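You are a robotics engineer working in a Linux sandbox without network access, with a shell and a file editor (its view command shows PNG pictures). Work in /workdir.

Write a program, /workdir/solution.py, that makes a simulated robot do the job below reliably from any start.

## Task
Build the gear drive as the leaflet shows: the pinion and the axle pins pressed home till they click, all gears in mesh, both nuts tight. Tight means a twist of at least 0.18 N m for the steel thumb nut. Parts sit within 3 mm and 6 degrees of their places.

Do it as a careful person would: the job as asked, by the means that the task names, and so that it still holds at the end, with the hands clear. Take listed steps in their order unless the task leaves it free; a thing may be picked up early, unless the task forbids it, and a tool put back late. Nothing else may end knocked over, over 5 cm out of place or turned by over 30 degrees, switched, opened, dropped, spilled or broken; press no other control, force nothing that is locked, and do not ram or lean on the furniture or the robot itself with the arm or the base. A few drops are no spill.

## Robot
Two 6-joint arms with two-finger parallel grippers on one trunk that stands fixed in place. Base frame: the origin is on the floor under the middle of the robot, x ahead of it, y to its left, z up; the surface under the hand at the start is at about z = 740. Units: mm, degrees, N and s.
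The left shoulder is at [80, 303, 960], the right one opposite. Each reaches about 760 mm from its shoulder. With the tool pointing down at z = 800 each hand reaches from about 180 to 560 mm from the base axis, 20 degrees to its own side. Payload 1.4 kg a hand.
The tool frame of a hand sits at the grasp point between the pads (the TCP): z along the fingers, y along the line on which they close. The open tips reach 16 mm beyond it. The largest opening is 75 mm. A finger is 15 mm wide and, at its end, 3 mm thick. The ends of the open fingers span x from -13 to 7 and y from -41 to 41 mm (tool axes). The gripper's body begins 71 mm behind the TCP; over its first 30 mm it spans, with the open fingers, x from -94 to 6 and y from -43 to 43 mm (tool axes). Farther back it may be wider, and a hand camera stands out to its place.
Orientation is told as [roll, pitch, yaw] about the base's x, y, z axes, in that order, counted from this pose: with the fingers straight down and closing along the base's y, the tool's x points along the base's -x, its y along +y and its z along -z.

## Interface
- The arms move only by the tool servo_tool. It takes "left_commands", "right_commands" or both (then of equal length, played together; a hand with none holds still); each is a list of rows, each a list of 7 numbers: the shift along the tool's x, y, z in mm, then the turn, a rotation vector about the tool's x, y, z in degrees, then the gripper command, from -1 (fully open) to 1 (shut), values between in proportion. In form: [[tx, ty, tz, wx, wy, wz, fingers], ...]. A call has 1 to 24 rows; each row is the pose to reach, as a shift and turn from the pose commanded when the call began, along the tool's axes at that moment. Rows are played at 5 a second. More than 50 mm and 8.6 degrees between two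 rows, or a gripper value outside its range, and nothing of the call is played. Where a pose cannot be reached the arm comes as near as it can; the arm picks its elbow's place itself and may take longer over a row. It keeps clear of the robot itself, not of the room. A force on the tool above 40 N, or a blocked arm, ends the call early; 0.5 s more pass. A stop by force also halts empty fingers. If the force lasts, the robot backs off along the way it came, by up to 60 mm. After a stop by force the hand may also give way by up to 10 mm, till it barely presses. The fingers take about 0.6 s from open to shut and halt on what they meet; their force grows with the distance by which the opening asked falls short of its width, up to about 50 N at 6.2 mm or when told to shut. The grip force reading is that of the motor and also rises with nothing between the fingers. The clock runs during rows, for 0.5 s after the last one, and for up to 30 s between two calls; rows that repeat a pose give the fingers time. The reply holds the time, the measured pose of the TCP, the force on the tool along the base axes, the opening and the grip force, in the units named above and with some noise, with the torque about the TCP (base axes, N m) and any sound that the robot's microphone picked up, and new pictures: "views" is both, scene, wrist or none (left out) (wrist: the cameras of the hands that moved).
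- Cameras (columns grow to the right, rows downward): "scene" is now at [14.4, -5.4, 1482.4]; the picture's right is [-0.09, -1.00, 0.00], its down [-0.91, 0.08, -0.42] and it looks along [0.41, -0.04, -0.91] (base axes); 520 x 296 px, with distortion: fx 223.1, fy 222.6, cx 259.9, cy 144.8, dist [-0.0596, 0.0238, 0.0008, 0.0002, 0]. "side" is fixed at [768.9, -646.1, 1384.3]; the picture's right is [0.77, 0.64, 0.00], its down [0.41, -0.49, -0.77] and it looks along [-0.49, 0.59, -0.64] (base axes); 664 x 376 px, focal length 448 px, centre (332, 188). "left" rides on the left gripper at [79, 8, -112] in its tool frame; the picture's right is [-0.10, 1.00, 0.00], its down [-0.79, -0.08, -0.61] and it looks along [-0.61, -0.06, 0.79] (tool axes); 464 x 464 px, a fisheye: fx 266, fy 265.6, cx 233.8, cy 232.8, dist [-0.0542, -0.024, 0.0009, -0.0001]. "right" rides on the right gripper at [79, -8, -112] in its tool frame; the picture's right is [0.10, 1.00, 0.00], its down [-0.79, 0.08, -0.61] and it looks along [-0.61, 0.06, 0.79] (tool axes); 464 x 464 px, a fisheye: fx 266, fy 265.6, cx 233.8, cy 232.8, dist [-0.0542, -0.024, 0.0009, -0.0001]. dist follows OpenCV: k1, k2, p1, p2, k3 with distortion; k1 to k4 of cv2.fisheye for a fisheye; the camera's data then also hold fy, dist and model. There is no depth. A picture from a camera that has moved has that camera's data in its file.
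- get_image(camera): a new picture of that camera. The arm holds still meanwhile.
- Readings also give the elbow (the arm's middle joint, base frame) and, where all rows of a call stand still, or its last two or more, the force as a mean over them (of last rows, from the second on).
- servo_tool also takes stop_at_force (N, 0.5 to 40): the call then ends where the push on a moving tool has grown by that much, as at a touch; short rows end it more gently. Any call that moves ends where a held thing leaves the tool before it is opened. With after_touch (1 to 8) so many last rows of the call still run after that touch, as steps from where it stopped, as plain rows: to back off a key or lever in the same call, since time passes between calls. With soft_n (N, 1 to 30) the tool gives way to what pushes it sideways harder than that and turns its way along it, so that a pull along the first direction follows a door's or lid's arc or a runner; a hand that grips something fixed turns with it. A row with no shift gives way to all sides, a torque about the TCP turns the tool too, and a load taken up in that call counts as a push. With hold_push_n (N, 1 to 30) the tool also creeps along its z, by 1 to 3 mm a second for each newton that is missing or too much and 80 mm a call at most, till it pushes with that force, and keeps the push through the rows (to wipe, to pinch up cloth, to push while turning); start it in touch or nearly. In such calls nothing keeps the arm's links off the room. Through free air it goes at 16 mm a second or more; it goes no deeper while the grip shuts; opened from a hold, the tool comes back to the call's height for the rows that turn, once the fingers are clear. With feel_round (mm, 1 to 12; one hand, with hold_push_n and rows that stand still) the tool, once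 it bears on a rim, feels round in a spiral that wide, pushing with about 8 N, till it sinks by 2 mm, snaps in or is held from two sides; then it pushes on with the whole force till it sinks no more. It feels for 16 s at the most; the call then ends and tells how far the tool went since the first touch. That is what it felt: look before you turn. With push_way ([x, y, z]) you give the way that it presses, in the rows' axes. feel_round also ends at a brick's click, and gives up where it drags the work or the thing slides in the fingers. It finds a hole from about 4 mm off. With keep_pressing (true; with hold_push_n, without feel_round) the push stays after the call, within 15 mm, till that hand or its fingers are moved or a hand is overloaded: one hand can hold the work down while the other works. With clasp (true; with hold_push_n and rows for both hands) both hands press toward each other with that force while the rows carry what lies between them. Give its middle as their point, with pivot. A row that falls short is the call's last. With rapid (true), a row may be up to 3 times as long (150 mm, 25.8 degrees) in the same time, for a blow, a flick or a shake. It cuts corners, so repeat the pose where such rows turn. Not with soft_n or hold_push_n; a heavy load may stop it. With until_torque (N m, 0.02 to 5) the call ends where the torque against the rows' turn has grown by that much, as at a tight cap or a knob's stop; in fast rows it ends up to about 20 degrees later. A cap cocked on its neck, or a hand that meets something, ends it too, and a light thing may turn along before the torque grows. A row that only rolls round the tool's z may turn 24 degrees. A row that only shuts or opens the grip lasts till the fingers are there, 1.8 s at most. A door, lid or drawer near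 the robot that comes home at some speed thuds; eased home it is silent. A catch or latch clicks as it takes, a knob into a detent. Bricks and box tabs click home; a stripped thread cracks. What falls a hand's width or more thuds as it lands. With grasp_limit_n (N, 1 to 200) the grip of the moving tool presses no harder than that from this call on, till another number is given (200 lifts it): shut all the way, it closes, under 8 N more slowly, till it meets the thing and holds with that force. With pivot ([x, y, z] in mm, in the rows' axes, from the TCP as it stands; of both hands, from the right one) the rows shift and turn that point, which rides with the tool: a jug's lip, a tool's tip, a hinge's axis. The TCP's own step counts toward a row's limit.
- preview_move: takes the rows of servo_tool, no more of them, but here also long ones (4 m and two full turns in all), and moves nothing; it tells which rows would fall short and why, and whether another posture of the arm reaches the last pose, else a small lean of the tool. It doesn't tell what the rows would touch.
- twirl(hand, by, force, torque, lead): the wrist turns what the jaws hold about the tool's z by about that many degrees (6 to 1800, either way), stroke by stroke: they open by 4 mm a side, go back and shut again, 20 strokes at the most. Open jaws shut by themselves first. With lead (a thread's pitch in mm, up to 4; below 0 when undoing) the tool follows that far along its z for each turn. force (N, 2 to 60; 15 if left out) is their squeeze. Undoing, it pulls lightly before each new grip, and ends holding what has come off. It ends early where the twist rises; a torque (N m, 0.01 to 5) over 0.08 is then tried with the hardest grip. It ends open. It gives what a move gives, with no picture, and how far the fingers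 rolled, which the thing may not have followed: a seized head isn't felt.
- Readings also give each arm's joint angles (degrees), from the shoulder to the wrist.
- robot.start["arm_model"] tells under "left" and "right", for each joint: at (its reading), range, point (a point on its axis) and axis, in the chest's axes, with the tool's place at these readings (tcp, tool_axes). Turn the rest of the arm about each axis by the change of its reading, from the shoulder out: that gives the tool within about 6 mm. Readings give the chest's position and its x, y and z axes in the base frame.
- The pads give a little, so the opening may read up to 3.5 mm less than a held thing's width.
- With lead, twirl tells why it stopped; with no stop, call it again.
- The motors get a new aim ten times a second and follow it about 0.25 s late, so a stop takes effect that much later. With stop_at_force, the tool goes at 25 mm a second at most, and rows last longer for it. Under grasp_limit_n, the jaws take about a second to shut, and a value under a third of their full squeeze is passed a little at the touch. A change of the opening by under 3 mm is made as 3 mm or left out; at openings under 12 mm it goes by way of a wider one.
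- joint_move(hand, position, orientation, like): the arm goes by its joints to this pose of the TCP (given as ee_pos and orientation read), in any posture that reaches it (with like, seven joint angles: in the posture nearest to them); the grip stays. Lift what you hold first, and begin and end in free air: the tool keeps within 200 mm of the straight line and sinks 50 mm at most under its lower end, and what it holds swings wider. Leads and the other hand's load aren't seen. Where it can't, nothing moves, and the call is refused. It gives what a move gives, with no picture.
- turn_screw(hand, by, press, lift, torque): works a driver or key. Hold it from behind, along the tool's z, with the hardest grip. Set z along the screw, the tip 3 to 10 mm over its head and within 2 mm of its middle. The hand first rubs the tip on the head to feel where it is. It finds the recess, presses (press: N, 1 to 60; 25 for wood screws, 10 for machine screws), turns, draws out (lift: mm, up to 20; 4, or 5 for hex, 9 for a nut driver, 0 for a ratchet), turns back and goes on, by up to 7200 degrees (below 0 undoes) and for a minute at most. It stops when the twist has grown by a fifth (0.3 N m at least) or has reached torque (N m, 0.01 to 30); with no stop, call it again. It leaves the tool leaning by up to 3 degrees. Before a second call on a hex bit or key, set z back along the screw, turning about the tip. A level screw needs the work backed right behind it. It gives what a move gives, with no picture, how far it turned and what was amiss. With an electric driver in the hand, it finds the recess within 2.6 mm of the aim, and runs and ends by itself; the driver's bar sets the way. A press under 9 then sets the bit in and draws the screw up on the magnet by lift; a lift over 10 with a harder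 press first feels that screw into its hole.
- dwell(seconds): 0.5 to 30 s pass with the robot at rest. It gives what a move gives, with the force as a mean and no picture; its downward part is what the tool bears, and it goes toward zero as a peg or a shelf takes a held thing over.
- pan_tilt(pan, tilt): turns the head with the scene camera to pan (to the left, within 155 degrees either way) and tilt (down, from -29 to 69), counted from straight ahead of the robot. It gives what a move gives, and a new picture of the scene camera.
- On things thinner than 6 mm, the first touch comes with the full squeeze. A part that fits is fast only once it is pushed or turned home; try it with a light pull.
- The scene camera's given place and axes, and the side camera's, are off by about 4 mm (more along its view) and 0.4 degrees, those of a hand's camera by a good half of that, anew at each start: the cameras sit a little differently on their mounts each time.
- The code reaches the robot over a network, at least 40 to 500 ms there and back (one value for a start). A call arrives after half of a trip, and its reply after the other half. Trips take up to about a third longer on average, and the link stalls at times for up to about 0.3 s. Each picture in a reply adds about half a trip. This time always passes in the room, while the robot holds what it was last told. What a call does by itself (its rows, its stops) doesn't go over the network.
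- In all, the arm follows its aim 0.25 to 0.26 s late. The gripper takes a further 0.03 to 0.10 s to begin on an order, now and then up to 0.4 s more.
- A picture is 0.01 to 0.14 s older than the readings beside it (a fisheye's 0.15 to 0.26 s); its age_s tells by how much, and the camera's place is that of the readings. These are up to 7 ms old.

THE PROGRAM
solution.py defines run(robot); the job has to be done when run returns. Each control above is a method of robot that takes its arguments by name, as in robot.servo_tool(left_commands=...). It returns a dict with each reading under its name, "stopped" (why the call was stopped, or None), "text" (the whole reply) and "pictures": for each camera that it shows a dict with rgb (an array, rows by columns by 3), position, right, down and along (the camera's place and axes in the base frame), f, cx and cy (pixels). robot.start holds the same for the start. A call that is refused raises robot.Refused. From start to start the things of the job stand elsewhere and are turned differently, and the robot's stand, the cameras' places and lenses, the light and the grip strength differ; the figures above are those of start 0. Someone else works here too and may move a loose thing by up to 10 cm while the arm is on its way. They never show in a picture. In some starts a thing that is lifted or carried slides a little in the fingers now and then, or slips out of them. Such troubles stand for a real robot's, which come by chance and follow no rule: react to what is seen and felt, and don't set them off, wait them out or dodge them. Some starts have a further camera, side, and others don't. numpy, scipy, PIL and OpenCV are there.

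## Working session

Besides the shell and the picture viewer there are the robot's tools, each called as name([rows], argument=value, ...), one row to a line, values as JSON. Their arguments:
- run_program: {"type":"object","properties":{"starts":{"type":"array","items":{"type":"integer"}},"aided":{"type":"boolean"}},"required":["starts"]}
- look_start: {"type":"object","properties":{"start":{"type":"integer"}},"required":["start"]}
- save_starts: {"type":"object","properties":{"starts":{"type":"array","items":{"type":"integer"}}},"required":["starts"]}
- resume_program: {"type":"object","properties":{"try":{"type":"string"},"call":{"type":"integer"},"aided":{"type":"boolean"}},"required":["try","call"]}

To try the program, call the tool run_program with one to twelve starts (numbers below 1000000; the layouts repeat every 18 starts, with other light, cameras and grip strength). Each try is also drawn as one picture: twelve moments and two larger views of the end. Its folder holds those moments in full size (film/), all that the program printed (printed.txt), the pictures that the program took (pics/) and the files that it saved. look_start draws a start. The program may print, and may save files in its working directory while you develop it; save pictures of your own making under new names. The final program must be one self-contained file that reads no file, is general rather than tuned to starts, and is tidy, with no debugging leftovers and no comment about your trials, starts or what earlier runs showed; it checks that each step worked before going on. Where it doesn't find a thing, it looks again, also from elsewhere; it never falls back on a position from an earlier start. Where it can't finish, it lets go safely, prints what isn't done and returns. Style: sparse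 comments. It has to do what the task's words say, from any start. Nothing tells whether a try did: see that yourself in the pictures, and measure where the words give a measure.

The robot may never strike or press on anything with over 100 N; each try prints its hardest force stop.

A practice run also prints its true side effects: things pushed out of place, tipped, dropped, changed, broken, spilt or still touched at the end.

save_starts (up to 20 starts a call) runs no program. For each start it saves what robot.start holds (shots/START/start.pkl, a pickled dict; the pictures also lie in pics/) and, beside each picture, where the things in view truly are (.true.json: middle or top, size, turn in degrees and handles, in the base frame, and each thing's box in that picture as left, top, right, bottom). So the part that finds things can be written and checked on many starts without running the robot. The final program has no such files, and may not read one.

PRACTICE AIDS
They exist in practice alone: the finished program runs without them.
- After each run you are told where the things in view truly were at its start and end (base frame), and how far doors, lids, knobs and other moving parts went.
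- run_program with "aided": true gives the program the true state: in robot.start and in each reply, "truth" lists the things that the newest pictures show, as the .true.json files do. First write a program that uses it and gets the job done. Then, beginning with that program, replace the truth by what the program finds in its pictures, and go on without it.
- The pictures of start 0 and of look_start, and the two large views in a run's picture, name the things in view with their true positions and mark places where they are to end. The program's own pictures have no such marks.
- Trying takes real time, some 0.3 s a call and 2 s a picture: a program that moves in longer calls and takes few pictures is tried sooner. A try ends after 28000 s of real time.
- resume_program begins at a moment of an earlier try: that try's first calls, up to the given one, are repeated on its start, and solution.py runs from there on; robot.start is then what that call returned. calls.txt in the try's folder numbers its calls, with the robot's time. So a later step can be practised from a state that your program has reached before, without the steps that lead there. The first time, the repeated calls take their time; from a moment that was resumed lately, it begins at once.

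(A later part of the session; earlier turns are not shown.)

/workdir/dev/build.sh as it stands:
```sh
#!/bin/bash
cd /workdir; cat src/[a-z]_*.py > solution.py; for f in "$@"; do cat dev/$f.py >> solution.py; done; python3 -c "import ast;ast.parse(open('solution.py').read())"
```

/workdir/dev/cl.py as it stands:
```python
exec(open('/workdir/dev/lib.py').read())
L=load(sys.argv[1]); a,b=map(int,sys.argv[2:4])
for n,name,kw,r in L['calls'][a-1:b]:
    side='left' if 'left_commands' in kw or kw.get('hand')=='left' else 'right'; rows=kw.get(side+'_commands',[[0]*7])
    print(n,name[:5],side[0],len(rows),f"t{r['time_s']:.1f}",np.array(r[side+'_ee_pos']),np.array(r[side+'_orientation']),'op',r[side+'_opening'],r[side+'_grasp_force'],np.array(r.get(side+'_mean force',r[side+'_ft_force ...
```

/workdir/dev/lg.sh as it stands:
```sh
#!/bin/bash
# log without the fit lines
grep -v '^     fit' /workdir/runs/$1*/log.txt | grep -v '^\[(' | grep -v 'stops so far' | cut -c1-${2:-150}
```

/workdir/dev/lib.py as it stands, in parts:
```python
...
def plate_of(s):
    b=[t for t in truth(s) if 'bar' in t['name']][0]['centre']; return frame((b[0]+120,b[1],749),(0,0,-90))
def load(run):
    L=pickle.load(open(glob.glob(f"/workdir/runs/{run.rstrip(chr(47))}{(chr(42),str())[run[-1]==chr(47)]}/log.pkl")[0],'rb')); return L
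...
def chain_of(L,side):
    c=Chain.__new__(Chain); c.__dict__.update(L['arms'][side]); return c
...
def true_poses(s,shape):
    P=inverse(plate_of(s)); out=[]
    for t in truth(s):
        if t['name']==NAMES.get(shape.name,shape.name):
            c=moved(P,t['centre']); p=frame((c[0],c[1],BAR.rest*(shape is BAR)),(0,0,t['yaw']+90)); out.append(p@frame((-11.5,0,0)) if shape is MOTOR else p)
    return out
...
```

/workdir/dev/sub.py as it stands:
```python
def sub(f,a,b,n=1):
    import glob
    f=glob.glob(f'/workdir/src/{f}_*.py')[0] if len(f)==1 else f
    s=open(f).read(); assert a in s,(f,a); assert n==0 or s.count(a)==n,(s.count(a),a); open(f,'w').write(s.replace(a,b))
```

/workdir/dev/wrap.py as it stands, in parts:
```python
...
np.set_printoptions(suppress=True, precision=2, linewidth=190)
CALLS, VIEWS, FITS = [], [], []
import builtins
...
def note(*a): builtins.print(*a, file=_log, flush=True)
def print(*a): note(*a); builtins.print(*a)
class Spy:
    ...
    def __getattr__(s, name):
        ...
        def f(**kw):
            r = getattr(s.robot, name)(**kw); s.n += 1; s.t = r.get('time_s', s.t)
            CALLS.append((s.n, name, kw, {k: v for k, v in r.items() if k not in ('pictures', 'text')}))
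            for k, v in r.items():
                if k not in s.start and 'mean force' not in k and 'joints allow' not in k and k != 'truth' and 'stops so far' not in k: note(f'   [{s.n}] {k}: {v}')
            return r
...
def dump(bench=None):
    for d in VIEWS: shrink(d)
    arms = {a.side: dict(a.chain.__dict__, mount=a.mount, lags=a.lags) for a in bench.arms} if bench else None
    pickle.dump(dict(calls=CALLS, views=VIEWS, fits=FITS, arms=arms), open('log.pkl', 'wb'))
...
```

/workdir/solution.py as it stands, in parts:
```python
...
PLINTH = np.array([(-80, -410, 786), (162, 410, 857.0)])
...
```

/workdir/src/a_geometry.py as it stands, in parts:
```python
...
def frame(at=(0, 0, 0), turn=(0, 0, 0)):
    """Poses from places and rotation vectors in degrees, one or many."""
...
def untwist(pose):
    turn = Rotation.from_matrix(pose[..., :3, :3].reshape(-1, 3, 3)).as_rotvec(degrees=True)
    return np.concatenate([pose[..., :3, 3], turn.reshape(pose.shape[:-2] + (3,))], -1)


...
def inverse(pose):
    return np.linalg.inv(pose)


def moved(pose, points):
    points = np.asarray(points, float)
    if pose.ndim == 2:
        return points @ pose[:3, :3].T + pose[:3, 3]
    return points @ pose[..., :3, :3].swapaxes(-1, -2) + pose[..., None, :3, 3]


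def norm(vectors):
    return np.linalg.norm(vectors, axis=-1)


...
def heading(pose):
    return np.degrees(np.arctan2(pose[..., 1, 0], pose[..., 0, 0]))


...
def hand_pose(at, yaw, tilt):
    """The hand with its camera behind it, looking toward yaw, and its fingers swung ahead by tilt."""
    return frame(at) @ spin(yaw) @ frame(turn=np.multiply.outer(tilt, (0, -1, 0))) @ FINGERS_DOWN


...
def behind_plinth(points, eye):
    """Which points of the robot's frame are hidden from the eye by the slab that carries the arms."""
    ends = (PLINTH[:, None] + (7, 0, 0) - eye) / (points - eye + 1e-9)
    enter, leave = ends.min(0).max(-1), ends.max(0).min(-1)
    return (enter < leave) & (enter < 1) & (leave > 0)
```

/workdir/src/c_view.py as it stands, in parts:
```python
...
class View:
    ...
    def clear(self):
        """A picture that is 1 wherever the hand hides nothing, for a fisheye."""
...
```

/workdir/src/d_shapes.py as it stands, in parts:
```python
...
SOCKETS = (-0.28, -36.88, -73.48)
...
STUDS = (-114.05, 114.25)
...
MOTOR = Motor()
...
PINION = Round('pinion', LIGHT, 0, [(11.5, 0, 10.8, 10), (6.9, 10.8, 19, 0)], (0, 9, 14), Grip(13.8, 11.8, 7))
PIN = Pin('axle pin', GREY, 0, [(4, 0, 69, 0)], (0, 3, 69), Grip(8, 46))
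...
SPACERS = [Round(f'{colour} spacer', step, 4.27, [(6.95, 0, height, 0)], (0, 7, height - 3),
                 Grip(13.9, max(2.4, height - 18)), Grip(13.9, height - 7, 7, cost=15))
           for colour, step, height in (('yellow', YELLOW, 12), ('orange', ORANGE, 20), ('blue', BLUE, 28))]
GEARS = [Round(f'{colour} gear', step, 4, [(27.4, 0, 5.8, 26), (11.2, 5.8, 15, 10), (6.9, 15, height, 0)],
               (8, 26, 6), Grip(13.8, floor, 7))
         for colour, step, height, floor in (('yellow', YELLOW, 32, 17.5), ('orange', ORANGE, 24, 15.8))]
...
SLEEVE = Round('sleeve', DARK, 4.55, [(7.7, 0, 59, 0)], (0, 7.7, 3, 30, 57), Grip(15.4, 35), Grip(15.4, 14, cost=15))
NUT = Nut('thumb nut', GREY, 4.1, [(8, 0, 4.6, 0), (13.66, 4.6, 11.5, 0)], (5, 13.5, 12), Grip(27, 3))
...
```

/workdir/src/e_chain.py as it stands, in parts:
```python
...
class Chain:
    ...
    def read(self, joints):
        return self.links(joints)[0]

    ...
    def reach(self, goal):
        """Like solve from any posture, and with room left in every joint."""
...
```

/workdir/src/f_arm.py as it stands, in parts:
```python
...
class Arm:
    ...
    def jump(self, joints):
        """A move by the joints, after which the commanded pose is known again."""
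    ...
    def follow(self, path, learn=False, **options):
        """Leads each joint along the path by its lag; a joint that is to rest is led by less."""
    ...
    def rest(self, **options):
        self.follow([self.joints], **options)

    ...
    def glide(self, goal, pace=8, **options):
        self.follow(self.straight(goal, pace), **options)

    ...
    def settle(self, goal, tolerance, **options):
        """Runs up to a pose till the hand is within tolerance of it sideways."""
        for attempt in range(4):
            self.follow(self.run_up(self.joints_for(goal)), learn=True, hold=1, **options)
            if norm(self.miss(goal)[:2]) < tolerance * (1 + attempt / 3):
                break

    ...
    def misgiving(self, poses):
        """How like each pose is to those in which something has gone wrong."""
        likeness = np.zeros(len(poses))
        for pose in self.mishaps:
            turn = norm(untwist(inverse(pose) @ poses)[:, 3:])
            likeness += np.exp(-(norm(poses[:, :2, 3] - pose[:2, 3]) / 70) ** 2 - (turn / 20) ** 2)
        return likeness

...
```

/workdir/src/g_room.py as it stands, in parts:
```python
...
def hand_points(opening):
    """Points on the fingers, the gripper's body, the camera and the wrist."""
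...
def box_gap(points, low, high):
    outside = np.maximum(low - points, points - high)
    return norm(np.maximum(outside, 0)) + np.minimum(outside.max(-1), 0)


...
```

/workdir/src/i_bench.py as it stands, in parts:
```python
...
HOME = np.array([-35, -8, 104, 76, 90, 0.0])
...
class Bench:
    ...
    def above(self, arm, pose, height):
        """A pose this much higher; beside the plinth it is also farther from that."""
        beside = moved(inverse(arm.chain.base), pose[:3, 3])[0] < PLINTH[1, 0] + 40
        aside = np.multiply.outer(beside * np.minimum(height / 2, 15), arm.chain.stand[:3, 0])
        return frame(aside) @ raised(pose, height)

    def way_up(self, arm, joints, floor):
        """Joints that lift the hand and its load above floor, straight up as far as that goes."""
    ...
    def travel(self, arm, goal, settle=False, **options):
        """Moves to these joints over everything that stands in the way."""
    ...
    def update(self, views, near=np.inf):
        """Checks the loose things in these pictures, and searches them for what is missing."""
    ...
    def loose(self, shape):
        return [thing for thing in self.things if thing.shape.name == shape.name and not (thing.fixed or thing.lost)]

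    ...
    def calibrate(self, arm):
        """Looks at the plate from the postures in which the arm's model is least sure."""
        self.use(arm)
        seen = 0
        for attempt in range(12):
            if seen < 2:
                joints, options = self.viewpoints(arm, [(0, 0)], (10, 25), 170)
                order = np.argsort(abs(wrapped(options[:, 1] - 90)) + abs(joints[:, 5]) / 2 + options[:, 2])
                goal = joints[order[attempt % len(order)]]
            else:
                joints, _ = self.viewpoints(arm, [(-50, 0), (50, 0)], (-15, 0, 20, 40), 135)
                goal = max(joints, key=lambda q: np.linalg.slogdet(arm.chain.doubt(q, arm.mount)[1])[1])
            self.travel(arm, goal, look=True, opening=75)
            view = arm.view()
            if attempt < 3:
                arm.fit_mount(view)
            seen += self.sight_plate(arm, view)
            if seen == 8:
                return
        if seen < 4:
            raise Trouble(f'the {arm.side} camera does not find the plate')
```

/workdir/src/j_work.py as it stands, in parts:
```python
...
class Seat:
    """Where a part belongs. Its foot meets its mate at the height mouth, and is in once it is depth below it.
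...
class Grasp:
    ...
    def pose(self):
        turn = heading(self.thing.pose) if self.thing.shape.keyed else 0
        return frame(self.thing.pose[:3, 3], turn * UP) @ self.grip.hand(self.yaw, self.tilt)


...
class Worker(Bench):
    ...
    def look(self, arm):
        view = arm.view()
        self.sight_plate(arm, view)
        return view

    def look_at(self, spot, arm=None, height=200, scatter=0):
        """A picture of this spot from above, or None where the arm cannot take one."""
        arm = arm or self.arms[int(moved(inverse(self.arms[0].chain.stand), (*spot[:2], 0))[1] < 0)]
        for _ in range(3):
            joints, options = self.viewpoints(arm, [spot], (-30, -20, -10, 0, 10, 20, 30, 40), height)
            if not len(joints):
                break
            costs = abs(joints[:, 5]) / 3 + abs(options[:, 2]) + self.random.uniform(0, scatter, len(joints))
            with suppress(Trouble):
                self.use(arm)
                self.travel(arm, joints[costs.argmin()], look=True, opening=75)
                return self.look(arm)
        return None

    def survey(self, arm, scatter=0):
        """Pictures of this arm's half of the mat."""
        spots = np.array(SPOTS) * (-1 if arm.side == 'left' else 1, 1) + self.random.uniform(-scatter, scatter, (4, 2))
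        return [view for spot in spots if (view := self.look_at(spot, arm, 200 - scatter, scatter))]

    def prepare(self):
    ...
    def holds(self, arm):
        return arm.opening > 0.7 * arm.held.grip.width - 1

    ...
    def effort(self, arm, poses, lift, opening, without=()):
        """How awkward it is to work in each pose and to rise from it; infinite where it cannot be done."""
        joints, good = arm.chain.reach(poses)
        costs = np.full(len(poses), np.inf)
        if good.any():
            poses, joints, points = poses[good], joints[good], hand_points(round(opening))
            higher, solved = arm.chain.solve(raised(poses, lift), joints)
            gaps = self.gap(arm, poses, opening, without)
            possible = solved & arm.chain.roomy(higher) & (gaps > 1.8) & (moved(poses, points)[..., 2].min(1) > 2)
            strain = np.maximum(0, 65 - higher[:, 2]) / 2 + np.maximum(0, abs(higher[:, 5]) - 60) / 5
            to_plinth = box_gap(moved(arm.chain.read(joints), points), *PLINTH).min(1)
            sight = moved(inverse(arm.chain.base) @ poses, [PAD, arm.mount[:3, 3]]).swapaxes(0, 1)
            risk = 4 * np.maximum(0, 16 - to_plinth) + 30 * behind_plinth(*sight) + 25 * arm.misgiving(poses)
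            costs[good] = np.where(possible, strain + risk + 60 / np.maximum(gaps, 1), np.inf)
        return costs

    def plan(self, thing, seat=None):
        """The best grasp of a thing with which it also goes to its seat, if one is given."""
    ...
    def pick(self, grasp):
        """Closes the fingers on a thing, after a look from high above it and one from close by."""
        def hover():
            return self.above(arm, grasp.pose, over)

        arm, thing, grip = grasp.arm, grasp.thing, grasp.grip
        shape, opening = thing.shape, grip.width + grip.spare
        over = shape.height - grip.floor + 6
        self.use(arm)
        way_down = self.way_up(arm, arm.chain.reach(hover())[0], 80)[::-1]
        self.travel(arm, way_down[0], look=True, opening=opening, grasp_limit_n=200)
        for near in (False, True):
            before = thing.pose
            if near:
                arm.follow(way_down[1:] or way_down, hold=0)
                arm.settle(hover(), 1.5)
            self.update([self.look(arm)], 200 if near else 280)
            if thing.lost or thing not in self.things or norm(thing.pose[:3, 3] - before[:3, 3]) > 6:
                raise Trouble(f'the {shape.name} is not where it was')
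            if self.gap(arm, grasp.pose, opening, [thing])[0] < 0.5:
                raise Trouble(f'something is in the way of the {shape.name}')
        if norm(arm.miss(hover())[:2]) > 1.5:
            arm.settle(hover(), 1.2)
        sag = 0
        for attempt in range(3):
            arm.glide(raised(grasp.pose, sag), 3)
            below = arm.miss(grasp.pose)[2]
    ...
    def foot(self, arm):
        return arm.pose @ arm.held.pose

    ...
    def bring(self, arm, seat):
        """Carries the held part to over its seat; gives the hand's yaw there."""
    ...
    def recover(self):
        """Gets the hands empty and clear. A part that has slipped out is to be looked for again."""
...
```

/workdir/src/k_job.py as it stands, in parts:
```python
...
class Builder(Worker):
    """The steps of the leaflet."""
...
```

```bash
cd /workdir; python3 - <<'E'
exec(open('/workdir/dev/lib.py').read())
L=load('027_start3/'); print(true_poses(3,MOTOR)[0][:3,3], true_poses(3,GEARS[2])[0][:3,3])
for f in L['fits']:
    if f['n']<0 or f['who']!='refine' or not len(f['hits']): continue
    d=L['views'][f['n']]
    if (f['n']<46 and len(f['hits'])>120 and f['n']>17) or 361<d['call']<372:
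        p=d['pose']@f['M']
        if (p[0,3]>300 and d['call']<100) or (d['call']>300 and f['hits'].mean()>.3 and len(f['hits'])>80): print(f['n'],d['call'],f['hits'].sum(),len(f['hits']),p[:3,3].round(1),heading(p).round(),f['values'].round(1))
E
```

```text
[361.47 172.57   0.  ] [-58. 167.   0.]
22 36 163 302 [362.2 172.2  -0.1] 113.0 [ 0.2  0.2 -0.1 -0.   0.  -1. ]
22 36 28 286 [348.3 159.4  -0. ] 81.0 [ 0.3 -0.6 -0.  -0.  -0.   0.5]
22 36 28 299 [347.2 134.4   0. ] 48.0 [ 1.2  0.4  0.   0.   0.  -0.1]
30 48 174 304 [362.1 171.9   0. ] 110.0 [ 0.1  1.9  0.  -0.   0.  -1. ]
30 48 35 286 [345.7 158.2  -0. ] 69.0 [-0.3  0.2 -0.  -0.   0.  -0.2]
30 48 21 285 [347.  132.9  -0. ] 62.0 [ 1.  -1.1 -0.   0.   0.  -1.1]
38 60 264 313 [362.4 172.   -0. ] 34.0 [ 0.4 -0.  -0.  -0.  -0.   0.8]
38 60 22 299 [347.8 134.2   0.1] 48.0 [ 1.8  0.2  0.1  0.  -0.  -0.4]
40 62 262 285 [366.6 178.9   0.8] 34.0 [ 7.4  3.4  0.8  0.  -0.1 -0.1]
40 62 262 285 [366.6 178.9   0.8] 34.0 [ 7.4  3.4  0.8  0.  -0.1 -0.1]
41 65 249 285 [362.3 173.3  -0.7] 34.0 [-6.7 -2.3 -0.7 -0.  -0.   0.2]
41 65 193 286 [362.3 173.3  -0.7] 26.0 [-6.7 -2.3 -0.7 -0.  -0.   0.9]
42 68 262 285 [366.6 179.1   0.8] 34.0 [ 6.8  2.4  0.8 -0.  -0.1 -0.3]
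42 68 264 285 [366.6 179.2   0.8] 34.0 [ 6.8  2.4  0.8 -0.  -0.1  2.6]
43 71 242 285 [360.8 173.1  -1.1] 34.0 [-8.2 -1.9 -1.1 -0.  -0.1  0.3]
43 71 195 285 [360.9 173.1  -1.1] 30.0 [-8.1 -1.8 -1.1 -0.  -0.1  2.8]
44 75 267 289 [362.5 174.   -0.3] 34.0 [ 1.9 -0.2 -0.3  0.   0.   0.3]
44 75 267 289 [362.5 174.   -0.3] 34.0 [ 1.9 -0.2 -0.3  0.   0.   3.2]
45 78 243 276 [362.4 174.1  -0.3] 34.0 [-0.   0.1 -0.3 -0.   0.   0. ]
45 78 243 276 [362.4 174.1  -0.3] 34.0 [-0.   0.1 -0.3 -0.   0.   0. ]
139 363 90 192 [  7.4 147.   -0.3] 0.0 [ 2.6  5.3 -0.3 -0.   0.   0. ]
139 363 180 247 [-58.9 178.4   0.7] 67.0 [-0.9  0.4  0.7  0.   0.   0.4]
140 366 155 192 [  5.6 141.5  -0.5] 0.0 [-1.8 -5.5 -0.5 -0.  -0.  -0. ]
140 366 214 245 [-57.6 165.8   0.2] -44.0 [ 0.4 -0.2  0.2  0.  -0.  -0.1]
141 369 162 193 [  5.1 141.2  -0.4] 0.0 [-0.6 -0.3 -0.4 -0.  -0.  -0. ]
141 369 219 253 [-57.7 166.    0.1] -71.0 [-0.2  0.1  0.1  0.  -0.  -0.5]
```

```bash
cd /workdir; cat > dev/x8.py <<'E'


def run(robot):
    robot = Spy(robot); b = Builder(robot); arm = b.arms[0]; arm.jump(HOME); out = []
    shown = False
    for opening in (25,):
        for yaw, tilt in ((0, 0), (0, -16), (0, -35), (30, -16), (60, 0), (90, 0), (-90, 0), (-90, 30), (-120, 30)):
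            for z in (760, 775, 790, 805, 830, 860):
                xs = np.r_[260, 260, np.arange(200, 140, -3)]
                poses = np.array([hand_pose((x, 137, z + 100 * (k == 0)), yaw, tilt) for k, x in enumerate(xs)])
                rows = untwist(inverse(arm.chain.read(arm.aim)) @ poses)
                r = robot.robot.preview_move(left_commands=np.c_[rows, np.full(len(rows), 1 - opening / 37.5)].tolist())
                out.append((opening, yaw, tilt, z, xs, poses, r['text'], {k: v for k, v in r.items() if k not in ('pictures', 'text')}))
    pickle.dump(out, open('prev.pkl', 'wb'))
E
dev/build.sh wrap x8
```

```text
(no output)
```

run_program(starts=[5])

```text
start 5: the program ran to its end; ended at 8 s after 55 calls; force stops 0; side effects: none; picture: runs/028_start5/film.png
truly, at the start (base frame, mm): red gear motor middle [254.0, -323.0, 767.0], turned -155.0 degrees; yellow spacer middle [437.0, 71.0, 755.0], turned -130.0 degrees; yellow gear middle [354.0, 349.0, 765.0], turned 142.0 degrees; orange spacer middle [533.0, 213.0, 759.0], turned -53.0 degrees; orange gear middle [282.0, 225.0, 761.0], turned -115.0 degrees; blue spacer middle [280.0, 315.0, 763.0], turned 47.0 degrees; blue gear middle [459.0, 330.0, 757.0], turned 66.0 degrees; black sleeve middle [500.0, 138.0, 779.0], turned -165.0 degrees; black sleeve middle [172.0, 137.0, 779.0], turned 39.0 degrees; bridge bar middle [220.0, 40.0, 764.0], turned -90.0 degrees; white pinion middle [537.0, -99.0, 758.0], turned 134.0 degrees; axle pin middle [340.0, -160.0, 783.0], turned -90.0 degrees; axle pin middle [340.0, -210.0, 783.0], turned -90.0 degrees; axle pin middle [340.0, -260.0, 783.0], turned -90.0 degrees; steel thumb nut middle [383.0, -355.0, 755.0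], turned -51.0 degrees; steel thumb nut middle [203.0, -227.0, 755.0], turned 12.0 degrees
truly, at the end (base frame, mm): red gear motor middle [254.0, -323.0, 767.0], turned -155.0 degrees; yellow spacer middle [437.0, 71.0, 755.0], turned -130.0 degrees; yellow gear middle [354.0, 349.0, 765.0], turned 142.0 degrees; orange spacer middle [533.0, 213.0, 759.0], turned -53.0 degrees; orange gear middle [282.0, 225.0, 761.0], turned -115.0 degrees; blue spacer middle [280.0, 315.0, 763.0], turned 47.0 degrees; blue gear middle [459.0, 330.0, 757.0], turned 66.0 degrees; black sleeve middle [500.0, 138.0, 779.0], turned -165.0 degrees; black sleeve middle [172.0, 137.0, 779.0], turned 39.0 degrees; bridge bar middle [220.0, 40.0, 764.0], turned -90.0 degrees; white pinion middle [537.0, -99.0, 758.0], turned 134.0 degrees; axle pin middle [340.0, -160.0, 783.0], turned -90.0 degrees; axle pin middle [340.0, -210.0, 783.0], turned -90.0 degrees; axle pin middle [340.0, -260.0, 783.0], turned -90.0 degrees; steel thumb nut middle [383.0, -355.0, 755.0], turned -51.0 degrees; steel thumb nut middle [203.0, -227.0, 755.0], turned 12.0 degrees
```

```bash
cd /workdir; python3 - <<'E'
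exec(open('/workdir/dev/lib.py').read())
import re
O=pickle.load(open('runs/028_start5/prev.pkl','rb')); print(O[2][6][:900]); print(O[2][7].keys())
E
```

```text
left hand would fall short: row 14, 15, 16, 17, 18, 19, 20, 21, 22 (row 14: the arm would meet the robot's body; short by 5.0 mm and 0.0 degrees; no clear posture reaches the last pose from here)
dict_keys(['stopped', 'left hand would fall short'])
```

```bash
cd /workdir; python3 - <<'E'
exec(open('/workdir/dev/lib.py').read())
import re
O=pickle.load(open('runs/028_start5/prev.pkl','rb')); last=None
for op,yaw,tilt,z,xs,poses,text,_ in O:
    m=re.search(r'row (\d+): ([^;]*); short by ([\d.]+)',text)
    if (yaw,tilt)!=last: print(); print(yaw,tilt,end=': '); last=(yaw,tilt)
    if not m: print(z,'ok',end=' | '); continue
    k=int(m[1])-1; x=xs[k]+float(m[3]); p=poses[k].copy(); p[0,3]=x
    print(z,f"{x:.0f} g{box_gap(moved(p,hand_points(op)),*PLINTH).min():.1f}" if 'body' in m[2] and k>1 else f'r{k}:{m[2][:14]}',end=' | ')
E
```

```text
0 0: 760 171 g2.0 | 775 171 g2.0 | 790 172 g3.0 | 805 171 g2.0 | 830 171 g2.0 | 860 171 g2.0 | 
0 -16: 760 161 g1.0 | 775 166 g0.4 | 790 170 g-0.2 | 805 174 g0.9 | 830 175 g1.9 | 860 174 g0.9 | 
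0 -35: 760 148 g-1.4 | 775 159 g-0.7 | 790 170 g-1.2 | 805 179 g2.1 | 830 r0:joint 4 at its | 860 r0:joint 4 at its | 
30 -16: 760 189 g13.9 | 775 189 g13.3 | 790 191 g13.1 | 805 193 g13.7 | 830 194 g14.7 | 860 194 g14.7 | 
60 0: 760 220 g8.0 | 775 220 g17.8 | 790 220 g18.2 | 805 220 g24.5 | 830 211 g20.6 | 860 204 g22.8 | 
90 0: 760 r0:joint 6 at its | 775 r0:joint 6 at its | 790 r0:joint 6 at its | 805 r0:joint 6 at its | 830 r0:joint 6 at its | 860 r0:joint 6 at its | 
-90 0: 760 230 g25.0 | 775 230 g25.0 | 790 227 g22.4 | 805 227 g29.1 | 830 215 g24.0 | 860 207 g26.8 | 
-90 30: 760 230 g25.0 | 775 230 g25.0 | 790 227 g22.0 | 805 230 g25.8 | 830 219 g24.5 | 860 207 g26.0 | 
-120 30: 760 243 g23.8 | 775 236 g27.8 | 790 231 g25.8 | 805 224 g22.6 | 830 215 g22.9 | 860 207 g22.6 | 
```

```bash
cd /workdir; python3 dev/cl.py 027_start5 302 349 | cut -c1-100 | awk 'NR<=11 || (NR>=15 && NR<=19) || (NR>=24 && NR<=29) || (NR>=35 && NR<=38) || NR>=44'; python3 - <<'E'
exec(open('/workdir/dev/lib.py').read())
L=load('027_start5/'); true=inverse(plate_of(5))
for d in L['views']:
    if 301<d['call']<349:
        c=chain_of(L,d['side']); hand=d['pose']@inverse(d['mount']); print(d['call'],d['side'],'true',(inverse(true)@hand)[:3,3].round(),'read',c.read(d['joints'])[:3,3].round(),'aim',c.read(d['aim'])[:3,3].round(),d['opening'])
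E
```

```text
302 servo l 20 t841.9 [ 238.8  428.4 1010.2] [ 0.2 -7.8 35.5] op 25.6 0.0 [ 0.4  0.7 -1.2] 0.02  
303 joint l 1 t842.8 [ 239.9  427.4 1009.9] [ 0.2 -7.8 35. ] op 25.6 0.0 [-0.6  0.7 -0.8] 0.02  
304 servo r 15 t846.4 [ 378.5 -114.5  947. ] [  3.3  -1.7 -11.8] op 25.6 0.0 [-1.8 -1.  -0.3] 0.05 2
305 servo r 15 t850.1 [190.3 142.4 853.5] [2.2 2.1 3. ] op 25.6 0.1 [-1.28 -2.66 -0.45] 0.0 200 
306 servo r 1 t851.1 [182.7 140.5 833.6] [1.3 2.  3.1] op 25.6 0.1 [0.5 0.6 0.9] 0.03  
307 servo r 10 t853.7 [184.2 142.8 835.7] [2.3 1.3 3.1] op 25.6 0.0 [ 1.1 -0.7  0.3] 0.01  
308 servo r 10 t856.4 [184.2 143.6 834.7] [1.8 1.3 2.6] op 25.6 0.1 [-0.2 -1.1  0.3] 0.03  
309 servo r 11 t859.2 [185.1 142.7 834.6] [2.3 1.5 2.9] op 25.6 0.0 [0.5 0.2 0.6] 0.04  
310 servo r 2 t860.3 [184.9 142.8 834.8] [2.3 1.5 2.8] op 25.6 0.0 [ 0.1 -1.1  0.1] 0.0  
311 servo r 10 t861.3 [174.7 143.7 844.7] [2.6 2.6 4.9] op 25.6 0.0 [ 0.7  1.2 -0.6] 0.0  
312 joint r 1 t862.1 [174.9 144.1 845.7] [2.9 2.6 4.8] op 25.6 0.1 [-0.8  0.7  0.5] 0.04  
316 servo l 16 t877.0 [196.8 135.1 850.3] [-1.3  1.8  3.5] op 25.6 0.0 [-0.09  0.17  0.62] -0.04 200
317 servo l 1 t878.0 [183.5 139.8 831.5] [-0.4  2.7  3.4] op 25.6 0.0 [0.7 0.8 0.8] -0.04  
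318 servo l 10 t880.6 [186.3 133.8 830.1] [-1.3  1.5  3.3] op 25.6 0.0 [ 0.3 -0.4  0.2] 0.0  
319 servo l 2 t881.6 [186.4 134.  830.1] [-1.2  1.5  3.4] op 25.6 0.1 [ 0.5  0.7 -0.3] 0.0  
320 servo l 15 t884.1 [176.  133.8 812.9] [-1.2  1.7  3.4] op 25.6 0.1 [1.  0.5 0.5] -0.01  
325 servo r 13 t899.4 [197.7 143.2 854. ] [  4.6  36.5 -10.4] op 25.6 0.0 [-1.52 -1.5   0.22] 0.07 2
326 servo r 1 t900.5 [187.3 139.5 835. ] [  3.3  36.9 -11.2] op 25.6 0.1 [ 2.   1.7 -1.1] 0.01  
327 servo r 10 t903.2 [190.6 141.8 836.3] [  4.9  36.4 -10.3] op 25.6 0.0 [-0.6 -0.1  0.5] 0.03  
328 servo r 10 t905.8 [188.2 139.5 836.6] [  3.9  36.6 -11.1] op 25.6 0.1 [ 0.5 -0.6  0.9] 0.03  
329 servo r 2 t906.8 [188.5 139.4 836.8] [  3.8  36.6 -11.3] op 25.6 0.0 [1.3 0.8 0.4] 0.03  
330 servo r 22 t908.1 [187.4 139.1 834.2] [  3.5  36.7 -11.6] op 25.6 0.0 [ 0.1 -0.5  0.7] 0.02  
336 servo l 1 t925.3 [189.1 137.3 839.3] [ 1.8 37.5  4.3] op 25.6 0.0 [0.8 0.7 0.4] -0.05  
337 servo l 10 t928.1 [190.2 134.  835.4] [ 1.4 36.5  4.2] op 25.6 0.2 [-0.2  0.7  1.2] -0.03  
338 servo l 2 t929.2 [189.9 133.8 835.3] [ 1.3 36.6  4.2] op 25.6 0.1 [-0.1  0.6  0. ] -0.01  
339 servo l 15 t931.1 [183.8 134.1 825.4] [ 1.1 36.8  4.3] op 25.6 0.1 [ 0.8  0.  -0.4] -0.01  
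345 servo l 10 t947.6 [191.3 139.8 833.6] [ 2.  36.5 34.6] op 25.6 0.1 [0.1 1.2 0.5] -0.05  
346 servo l 10 t950.3 [192.9 138.5 835. ] [ 1.2 36.5 33.7] op 25.6 0.0 [-0.7  0.5  1.5] -0.03  
347 servo l 2 t951.4 [192.3 138.8 834.1] [ 1.6 36.7 34. ] op 25.6 0.0 [-0.1  0.9 -0.3] -0.03  
348 servo l 21 t953.3 [189.3 138.5 822.7] [ 1.9 36.7 34.4] op 25.6 0.0 [ 0.1 -0.3  1. ] -0.01  
349 joint l 1 t954.1 [189.7 138.8 822.8] [ 1.8 36.6 34.4] op 25.6 0.0 [-0.2  1.   1.1] 0.0  
305 right true [194. 136. 849.] read [190. 142. 854.] aim [193. 147. 849.] 25.6
310 right true [189. 136. 831.] read [185. 143. 835.] aim [186. 144. 830.] 25.6
316 left true [201. 139. 849.] read [197. 136. 850.] aim [193. 133. 847.] 25.6
319 left true [191. 137. 829.] read [187. 134. 830.] aim [184. 134. 828.] 25.6
325 right true [202. 138. 848.] read [198. 143. 854.] aim [196. 144. 849.] 25.6
329 right true [193. 134. 831.] read [189. 139. 837.] aim [187. 139. 832.] 25.6
335 left true [207. 137. 853.] read [203. 135. 857.] aim [198. 132. 851.] 25.6
338 left true [195. 137. 831.] read [190. 134. 835.] aim [188. 134. 834.] 25.6
343 left true [204. 142. 852.] read [202. 140. 855.] aim [200. 136. 852.] 25.6
347 left true [195. 142. 830.] read [193. 139. 834.] aim [191. 138. 834.] 25.6
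```

```bash
cd /workdir; cat > dev/p1.py <<'E'
exec(open('dev/sub.py').read())
sub('i', "np.minimum(height / 2, 15)", "np.minimum(0.75 * height, 27)")
sub('j', '''            to_plinth = box_gap(moved(arm.chain.read(joints), points), *PLINTH).min(1)
''', '''            to_plinth = box_gap(moved(arm.chain.read(joints), hand_points(75)), *PLINTH).min(1)
''')
sub('j', '''            risk = 4 * np.maximum(0, 16 - to_plinth) + 30 * behind_plinth(*sight) + 25 * arm.misgiving(poses)
''', '''            risk = (np.interp(to_plinth, (-20, 0, 7, 16), (400, 150, 30, 0)) + 30 * behind_plinth(*sight)
                    + 25 * arm.misgiving(poses))
''')
sub('j', '''        self.travel(arm, way_down[0], look=True, opening=opening, grasp_limit_n=200)
        for near in (False, True):
            before = thing.pose
            if near:
                arm.follow(way_down[1:] or way_down, hold=0)
                arm.settle(hover(), 1.5)
            self.update([self.look(arm)], 200 if near else 280)
            if thing.lost or thing not in self.things or norm(thing.pose[:3, 3] - before[:3, 3]) > 6:
''', '''        self.travel(arm, way_down[0], hold=5, look=True, opening=opening, grasp_limit_n=200)
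        for near in (False, True):
            before = grasp.pose
            if near:
                arm.glide(hover(), 20, hold=0)
                arm.settle(hover(), 1.5)
            self.update([self.look(arm)], 200 if near else 280)
            if thing.lost or thing not in self.things or norm(untwist(inverse(before) @ grasp.pose)) > 15:
''')
sub('j', '''        way_down = self.way_up(arm, arm.chain.reach(hover())[0], 80)[::-1]
        self.travel(arm, way_down[0], hold''', '''        way_down = self.way_up(arm, arm.chain.reach(hover())[0], 80)[::-1]
        self.travel(arm, way_down[0], hold''')
sub('j', "                arm.glide(hover(), 20, hold=0)\n", "                arm.follow(way_down[1:] or way_down, hold=0)\n")
sub('j', "self.travel(arm, joints[costs.argmin()], look=True, opening=75)", "self.travel(arm, joints[costs.argmin()], hold=4, look=True, opening=75)")
sub('i', "self.travel(arm, goal, look=True, opening=75)", "self.travel(arm, goal, hold=4, look=True, opening=75)")
E
python3 dev/p1.py; python3 dev/plans.py 0 5; dev/lg.sh 027_start6 | sed -n '/\[2[89][0-9]\]/p;/\[3[01][0-9]\]/p;/STEP.*gear/p'; python3 dev/cl.py 027_start6 294 299 | cut -c1-130;  python3 dev/cl.py 027_start8 46 50| cut -c1-130; python3 dev/cl.py 026_start4 141 145| cut -c1-130; python3 dev/cl.py 026_start9 46 49| cut -c1-130;  python3 dev/cl.py 026_start9 99 103| cut -c1-130
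```

```text
0 yesp:r-16/0/64 slsl:l33/0/73 *brba:r0/0/166 sweep:r0/152.30769230769232 sweep:r0/152.30769230769232 20
5 slsl:r0/20/63 *brba:l0/0/166 sweep:l0/152.30769230769232 sweep:r0/152.30769230769232 23
STEP the yellow gear 731.7 270
   [282] insert 0 [0.19 0.65] -9.29 0.16 [-0.21 -0.12  0.66]
   [283] home [-0.38  0.16  0.31] 0.16 [ 0.16 -0.2   1.98] 
   [286] inspect [-0.67  0.08  0.27] 80.47 0.78
STEP the orange gear 773.1 286
   [286] plan True 11.67 left 45 0
   [294] grip [-0.28 -0.09 -1.5 ] [0.86 0.95 1.88]
   [297] heard: thud
   [297] stopped in row 12 (left hand): the held thing left the tool; the commanded pose is now the measured one
   [298] TROUBLE the left arm was stopped: stopped in row 12 (left hand): the held thing left the tool; the commanded pose is now the measured one
   [302] plan True 11.89 left 150 0
   [307] grip [ 0.11 -0.64 -0.58] [-0.61  0.    1.53]
   [315] insert 0 [0.29 0.09] -7.61 0.1 [-0.17 -0.53  0.48]
   [316] home [0.68 0.01 1.66] 0.3 [-0.18 -0.2   0.71] 
   [317] home [ 0.4  -0.6   0.46] 0.18 [0.13 0.16 5.91] 
STEP the blue gear 852.7 320
294 servo l 4 t790.1 [304.5 357.  780.1] [  1.5  -1.6 -45.8] op 20.9 0.1 [ 0.96 -0.85  1.88] -0.02  
295 servo l 4 t791.5 [304.3 356.8 780.2] [  1.4  -1.7 -45.8] op 12.2 49.7 [ 0.35 -0.51  1.79] 0.0  
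296 servo l 10 t794.2 [300.3 356.5 801. ] [  0.6  -1.1 -45.7] op 12.0 49.9 [ 0.08 -0.02 -1.46] 0.01  
297 servo l 17 t797.5 [358.9 261.  913.9] [ -0.4  -0.9 -27.7] op 0.0 38.3 [-2.3  0.5  0. ] -0.02  stopped in row 12 (left hand):
298 joint l 1 t798.2 [358.9 261.  914.1] [ -0.4  -1.  -27.6] op 0.0 38.3 [-0.6 -0.2  0.3] 0.03  
299 servo l 4 t799.6 [358.7 260.7 914. ] [ -0.4  -0.9 -27.7] op 9.9 0.1 [-0.48  0.32  0.1 ] 0.03  
46 servo r 10 t146.0 [581.4 -94.4 810.1] [  2.6 -26.5  18.9] op 5.0 53.2 [-0.09 -0.45 -1.74] 0.02  
47 servo r 17 t150.8 [ 329.6 -100.9  886.6] [  3.  -26.7  43.6] op 5.0 53.1 [ 0.9  0.9 -1.2] -0.02  
48 servo r 16 t152.8 [ 308.1 -107.6  819.8] [  2.5 -28.3  45.6] op 0.0 40.9 [-0.3 -0.4  1.3] 0.02  stopped in row 7 (right hand):
49 joint r 1 t153.6 [ 308.7 -107.7  820.3] [  2.5 -28.5  45.6] op 0.0 40.7 [-0.4  0.5  0. ] 0.02  
50 servo r 4 t155.0 [ 308.7 -107.9  820.1] [  2.5 -28.4  45.6] op 9.9 0.0 [-0.3  -0.55  0.22] -0.02  
141 servo l 4 t403.1 [238.6 361.8 767. ] [ 1.6  2.7 58. ] op 12.9 59.0 [0.38 0.01 2.03] -0.01  
142 servo l 10 t405.9 [236.6 360.9 789. ] [ 1.8  2.9 58. ] op 12.9 59.1 [ 0.07 -0.19 -1.12] -0.01  
143 servo l 15 t409.9 [359.4 151.8 874.4] [3.  1.9 9.4] op 0.0 45.2 [-1.8  1.4 -0.1] -0.01  stopped in row 15 (left hand):
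144 joint l 1 t410.7 [359.2 151.8 874.5] [2.9 1.9 9.4] op 0.0 45.5 [-0.1  0.1  0. ] -0.01  
145 servo l 4 t412.2 [359.1 151.9 874.5] [2.9 2.  9.4] op 10.1 0.0 [-0.57  0.02  0.13] -0.02  
46 servo l 10 t163.3 [ 250.6 -169.1  796.8] [ -1.8  -6.4 -21.3] op 65.3 52.0 [ 0.28  0.14 -1.71] 0.03  
47 servo l 19 t165.6 [ 252.5 -161.3  865.8] [ -1.1  -6.1 -21.1] op 0.0 38.1 [ 0.2  0.7 -0.1] 0.02  stopped in row 5 (left hand): 
48 joint l 1 t166.5 [ 251.7 -160.9  864.2] [ -0.9  -6.  -21.1] op 0.0 38.5 [-0.4  0.3 -0.2] 0.0  
49 servo l 4 t168.0 [ 251.8 -159.9  863.5] [ -0.8  -5.7 -21.1] op 9.9 0.1 [-0.19  0.18 -0.13] 0.0  
99 servo r 4 t306.2 [ 255.4 -137.4  779.9] [ -5.5 -26.3 137.8] op 75.0 0.0 [-0.86 -0.09  0.44] -0.03  
100 servo r 4 t307.7 [ 255.5 -137.6  780.2] [ -5.5 -26.3 137.8] op 65.0 52.0 [-0.54 -0.24 -0.15] 0.02  
101 servo r 10 t310.6 [ 252.2 -140.   802.1] [ -4.8 -26.4 137.5] op 65.0 52.2 [-0.13 -0.2  -2.  ] -0.02  
102 servo r 15 t314.2 [375.3 -19.7 910.8] [ -4.6 -26.6  98.8] op 0.0 40.3 [-0.6 -0.4 -0.6] 0.03  stopped in row 13 (right hand)
103 joint r 1 t315.1 [375.4 -20.2 911.2] [ -4.5 -26.6  98.5] op 0.0 40.4 [ 0.5  0.2 -0.7] 0.0  
```

```bash
cd /workdir; python3 - <<'E'
exec(open('dev/sub.py').read())
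sub('j', "hand_points(75)), *PLINTH)", "points), *PLINTH)")
sub('dev/wrap.py', '''            r = getattr(s.robot, name)(**kw); s.n += 1''', '''            key = [k for k in kw if k.endswith('_commands')]
            if DROP and name == 'servo_tool' and len(kw[key[0]]) > 8 and kw[key[0]][0][6] == 1:
                rows = np.array(kw[key[0]]); k = int(DROP.pop() * len(rows)); rows = rows[:k + 2]; rows[k:, 6] = 0 if DROP_W[0] < 30 else -1
                s.robot.servo_tool(**{key[0]: rows.tolist()}); s.n += 1; CALLS.append(CALLS[-1])
                r = dict(s.robot.servo_tool(**{key[0]: [[0] * 6 + [1]] * 4}), stopped='practice drop')
            else: r = getattr(s.robot, name)(**kw)
            s.n += 1''')
sub('dev/wrap.py', "CALLS, VIEWS, FITS = [], [], []", "CALLS, VIEWS, FITS, DROP, DROP_W = [], [], [], [], [0]")
E
cat > dev/x9.py <<'E'


def run(robot):
    robot = Spy(robot); b = Builder(robot); rng = np.random.default_rng(int(abs(robot.start['left_ee_pos'][0]) * 10))
    try:
        b.prepare()
        jobs = [(PIN, SOCKETS[0]), (SLEEVE, STUDS[0]), (SPACERS[2], SOCKETS[2]), (PINION, 36), (PIN, SOCKETS[1]), (SPACERS[1], SOCKETS[1]), (NUT, STUDS[1]), (SPACERS[0], SOCKETS[0]), (GEARS[0], SOCKETS[0]), (SLEEVE, STUDS[1])]
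        for shape, x in jobs:
            try:
                seat = Seat(frame((x, 0, 30)), 85 if shape is not PIN else 32)
                grasp = min((b.plan(t, seat) for t in b.loose(shape)), key=lambda g: g.cost)
                if grasp.arm is None: continue
                b.pick(grasp); arm = grasp.arm; arm.glide(b.above(arm, arm.pose, 22), 4)
                DROP.append(rng.uniform(0.25, 0.7)); b.bring(arm, seat)
            except (Trouble, ValueError) as e:
                DROP.clear()
                for arm in b.arms:
                    if arm.held and not b.holds(arm):
                        spot = b.foot(arm)[:3, 3]; note('DROPPED', shape.name, spot, robot.n); arm.held = None; arm.rest(opening=40)
                        for sc in (0, 50): b.look_at(spot[:2] + rng.uniform(-sc, sc, 2), None, 170, sc)
                b.recover()
        note('SURVEY', robot.n)
        for arm in b.arms: b.survey(arm)
        b.recover()
    finally: dump(b)
E
dev/build.sh wrap x9
```

```text
(no output)
```

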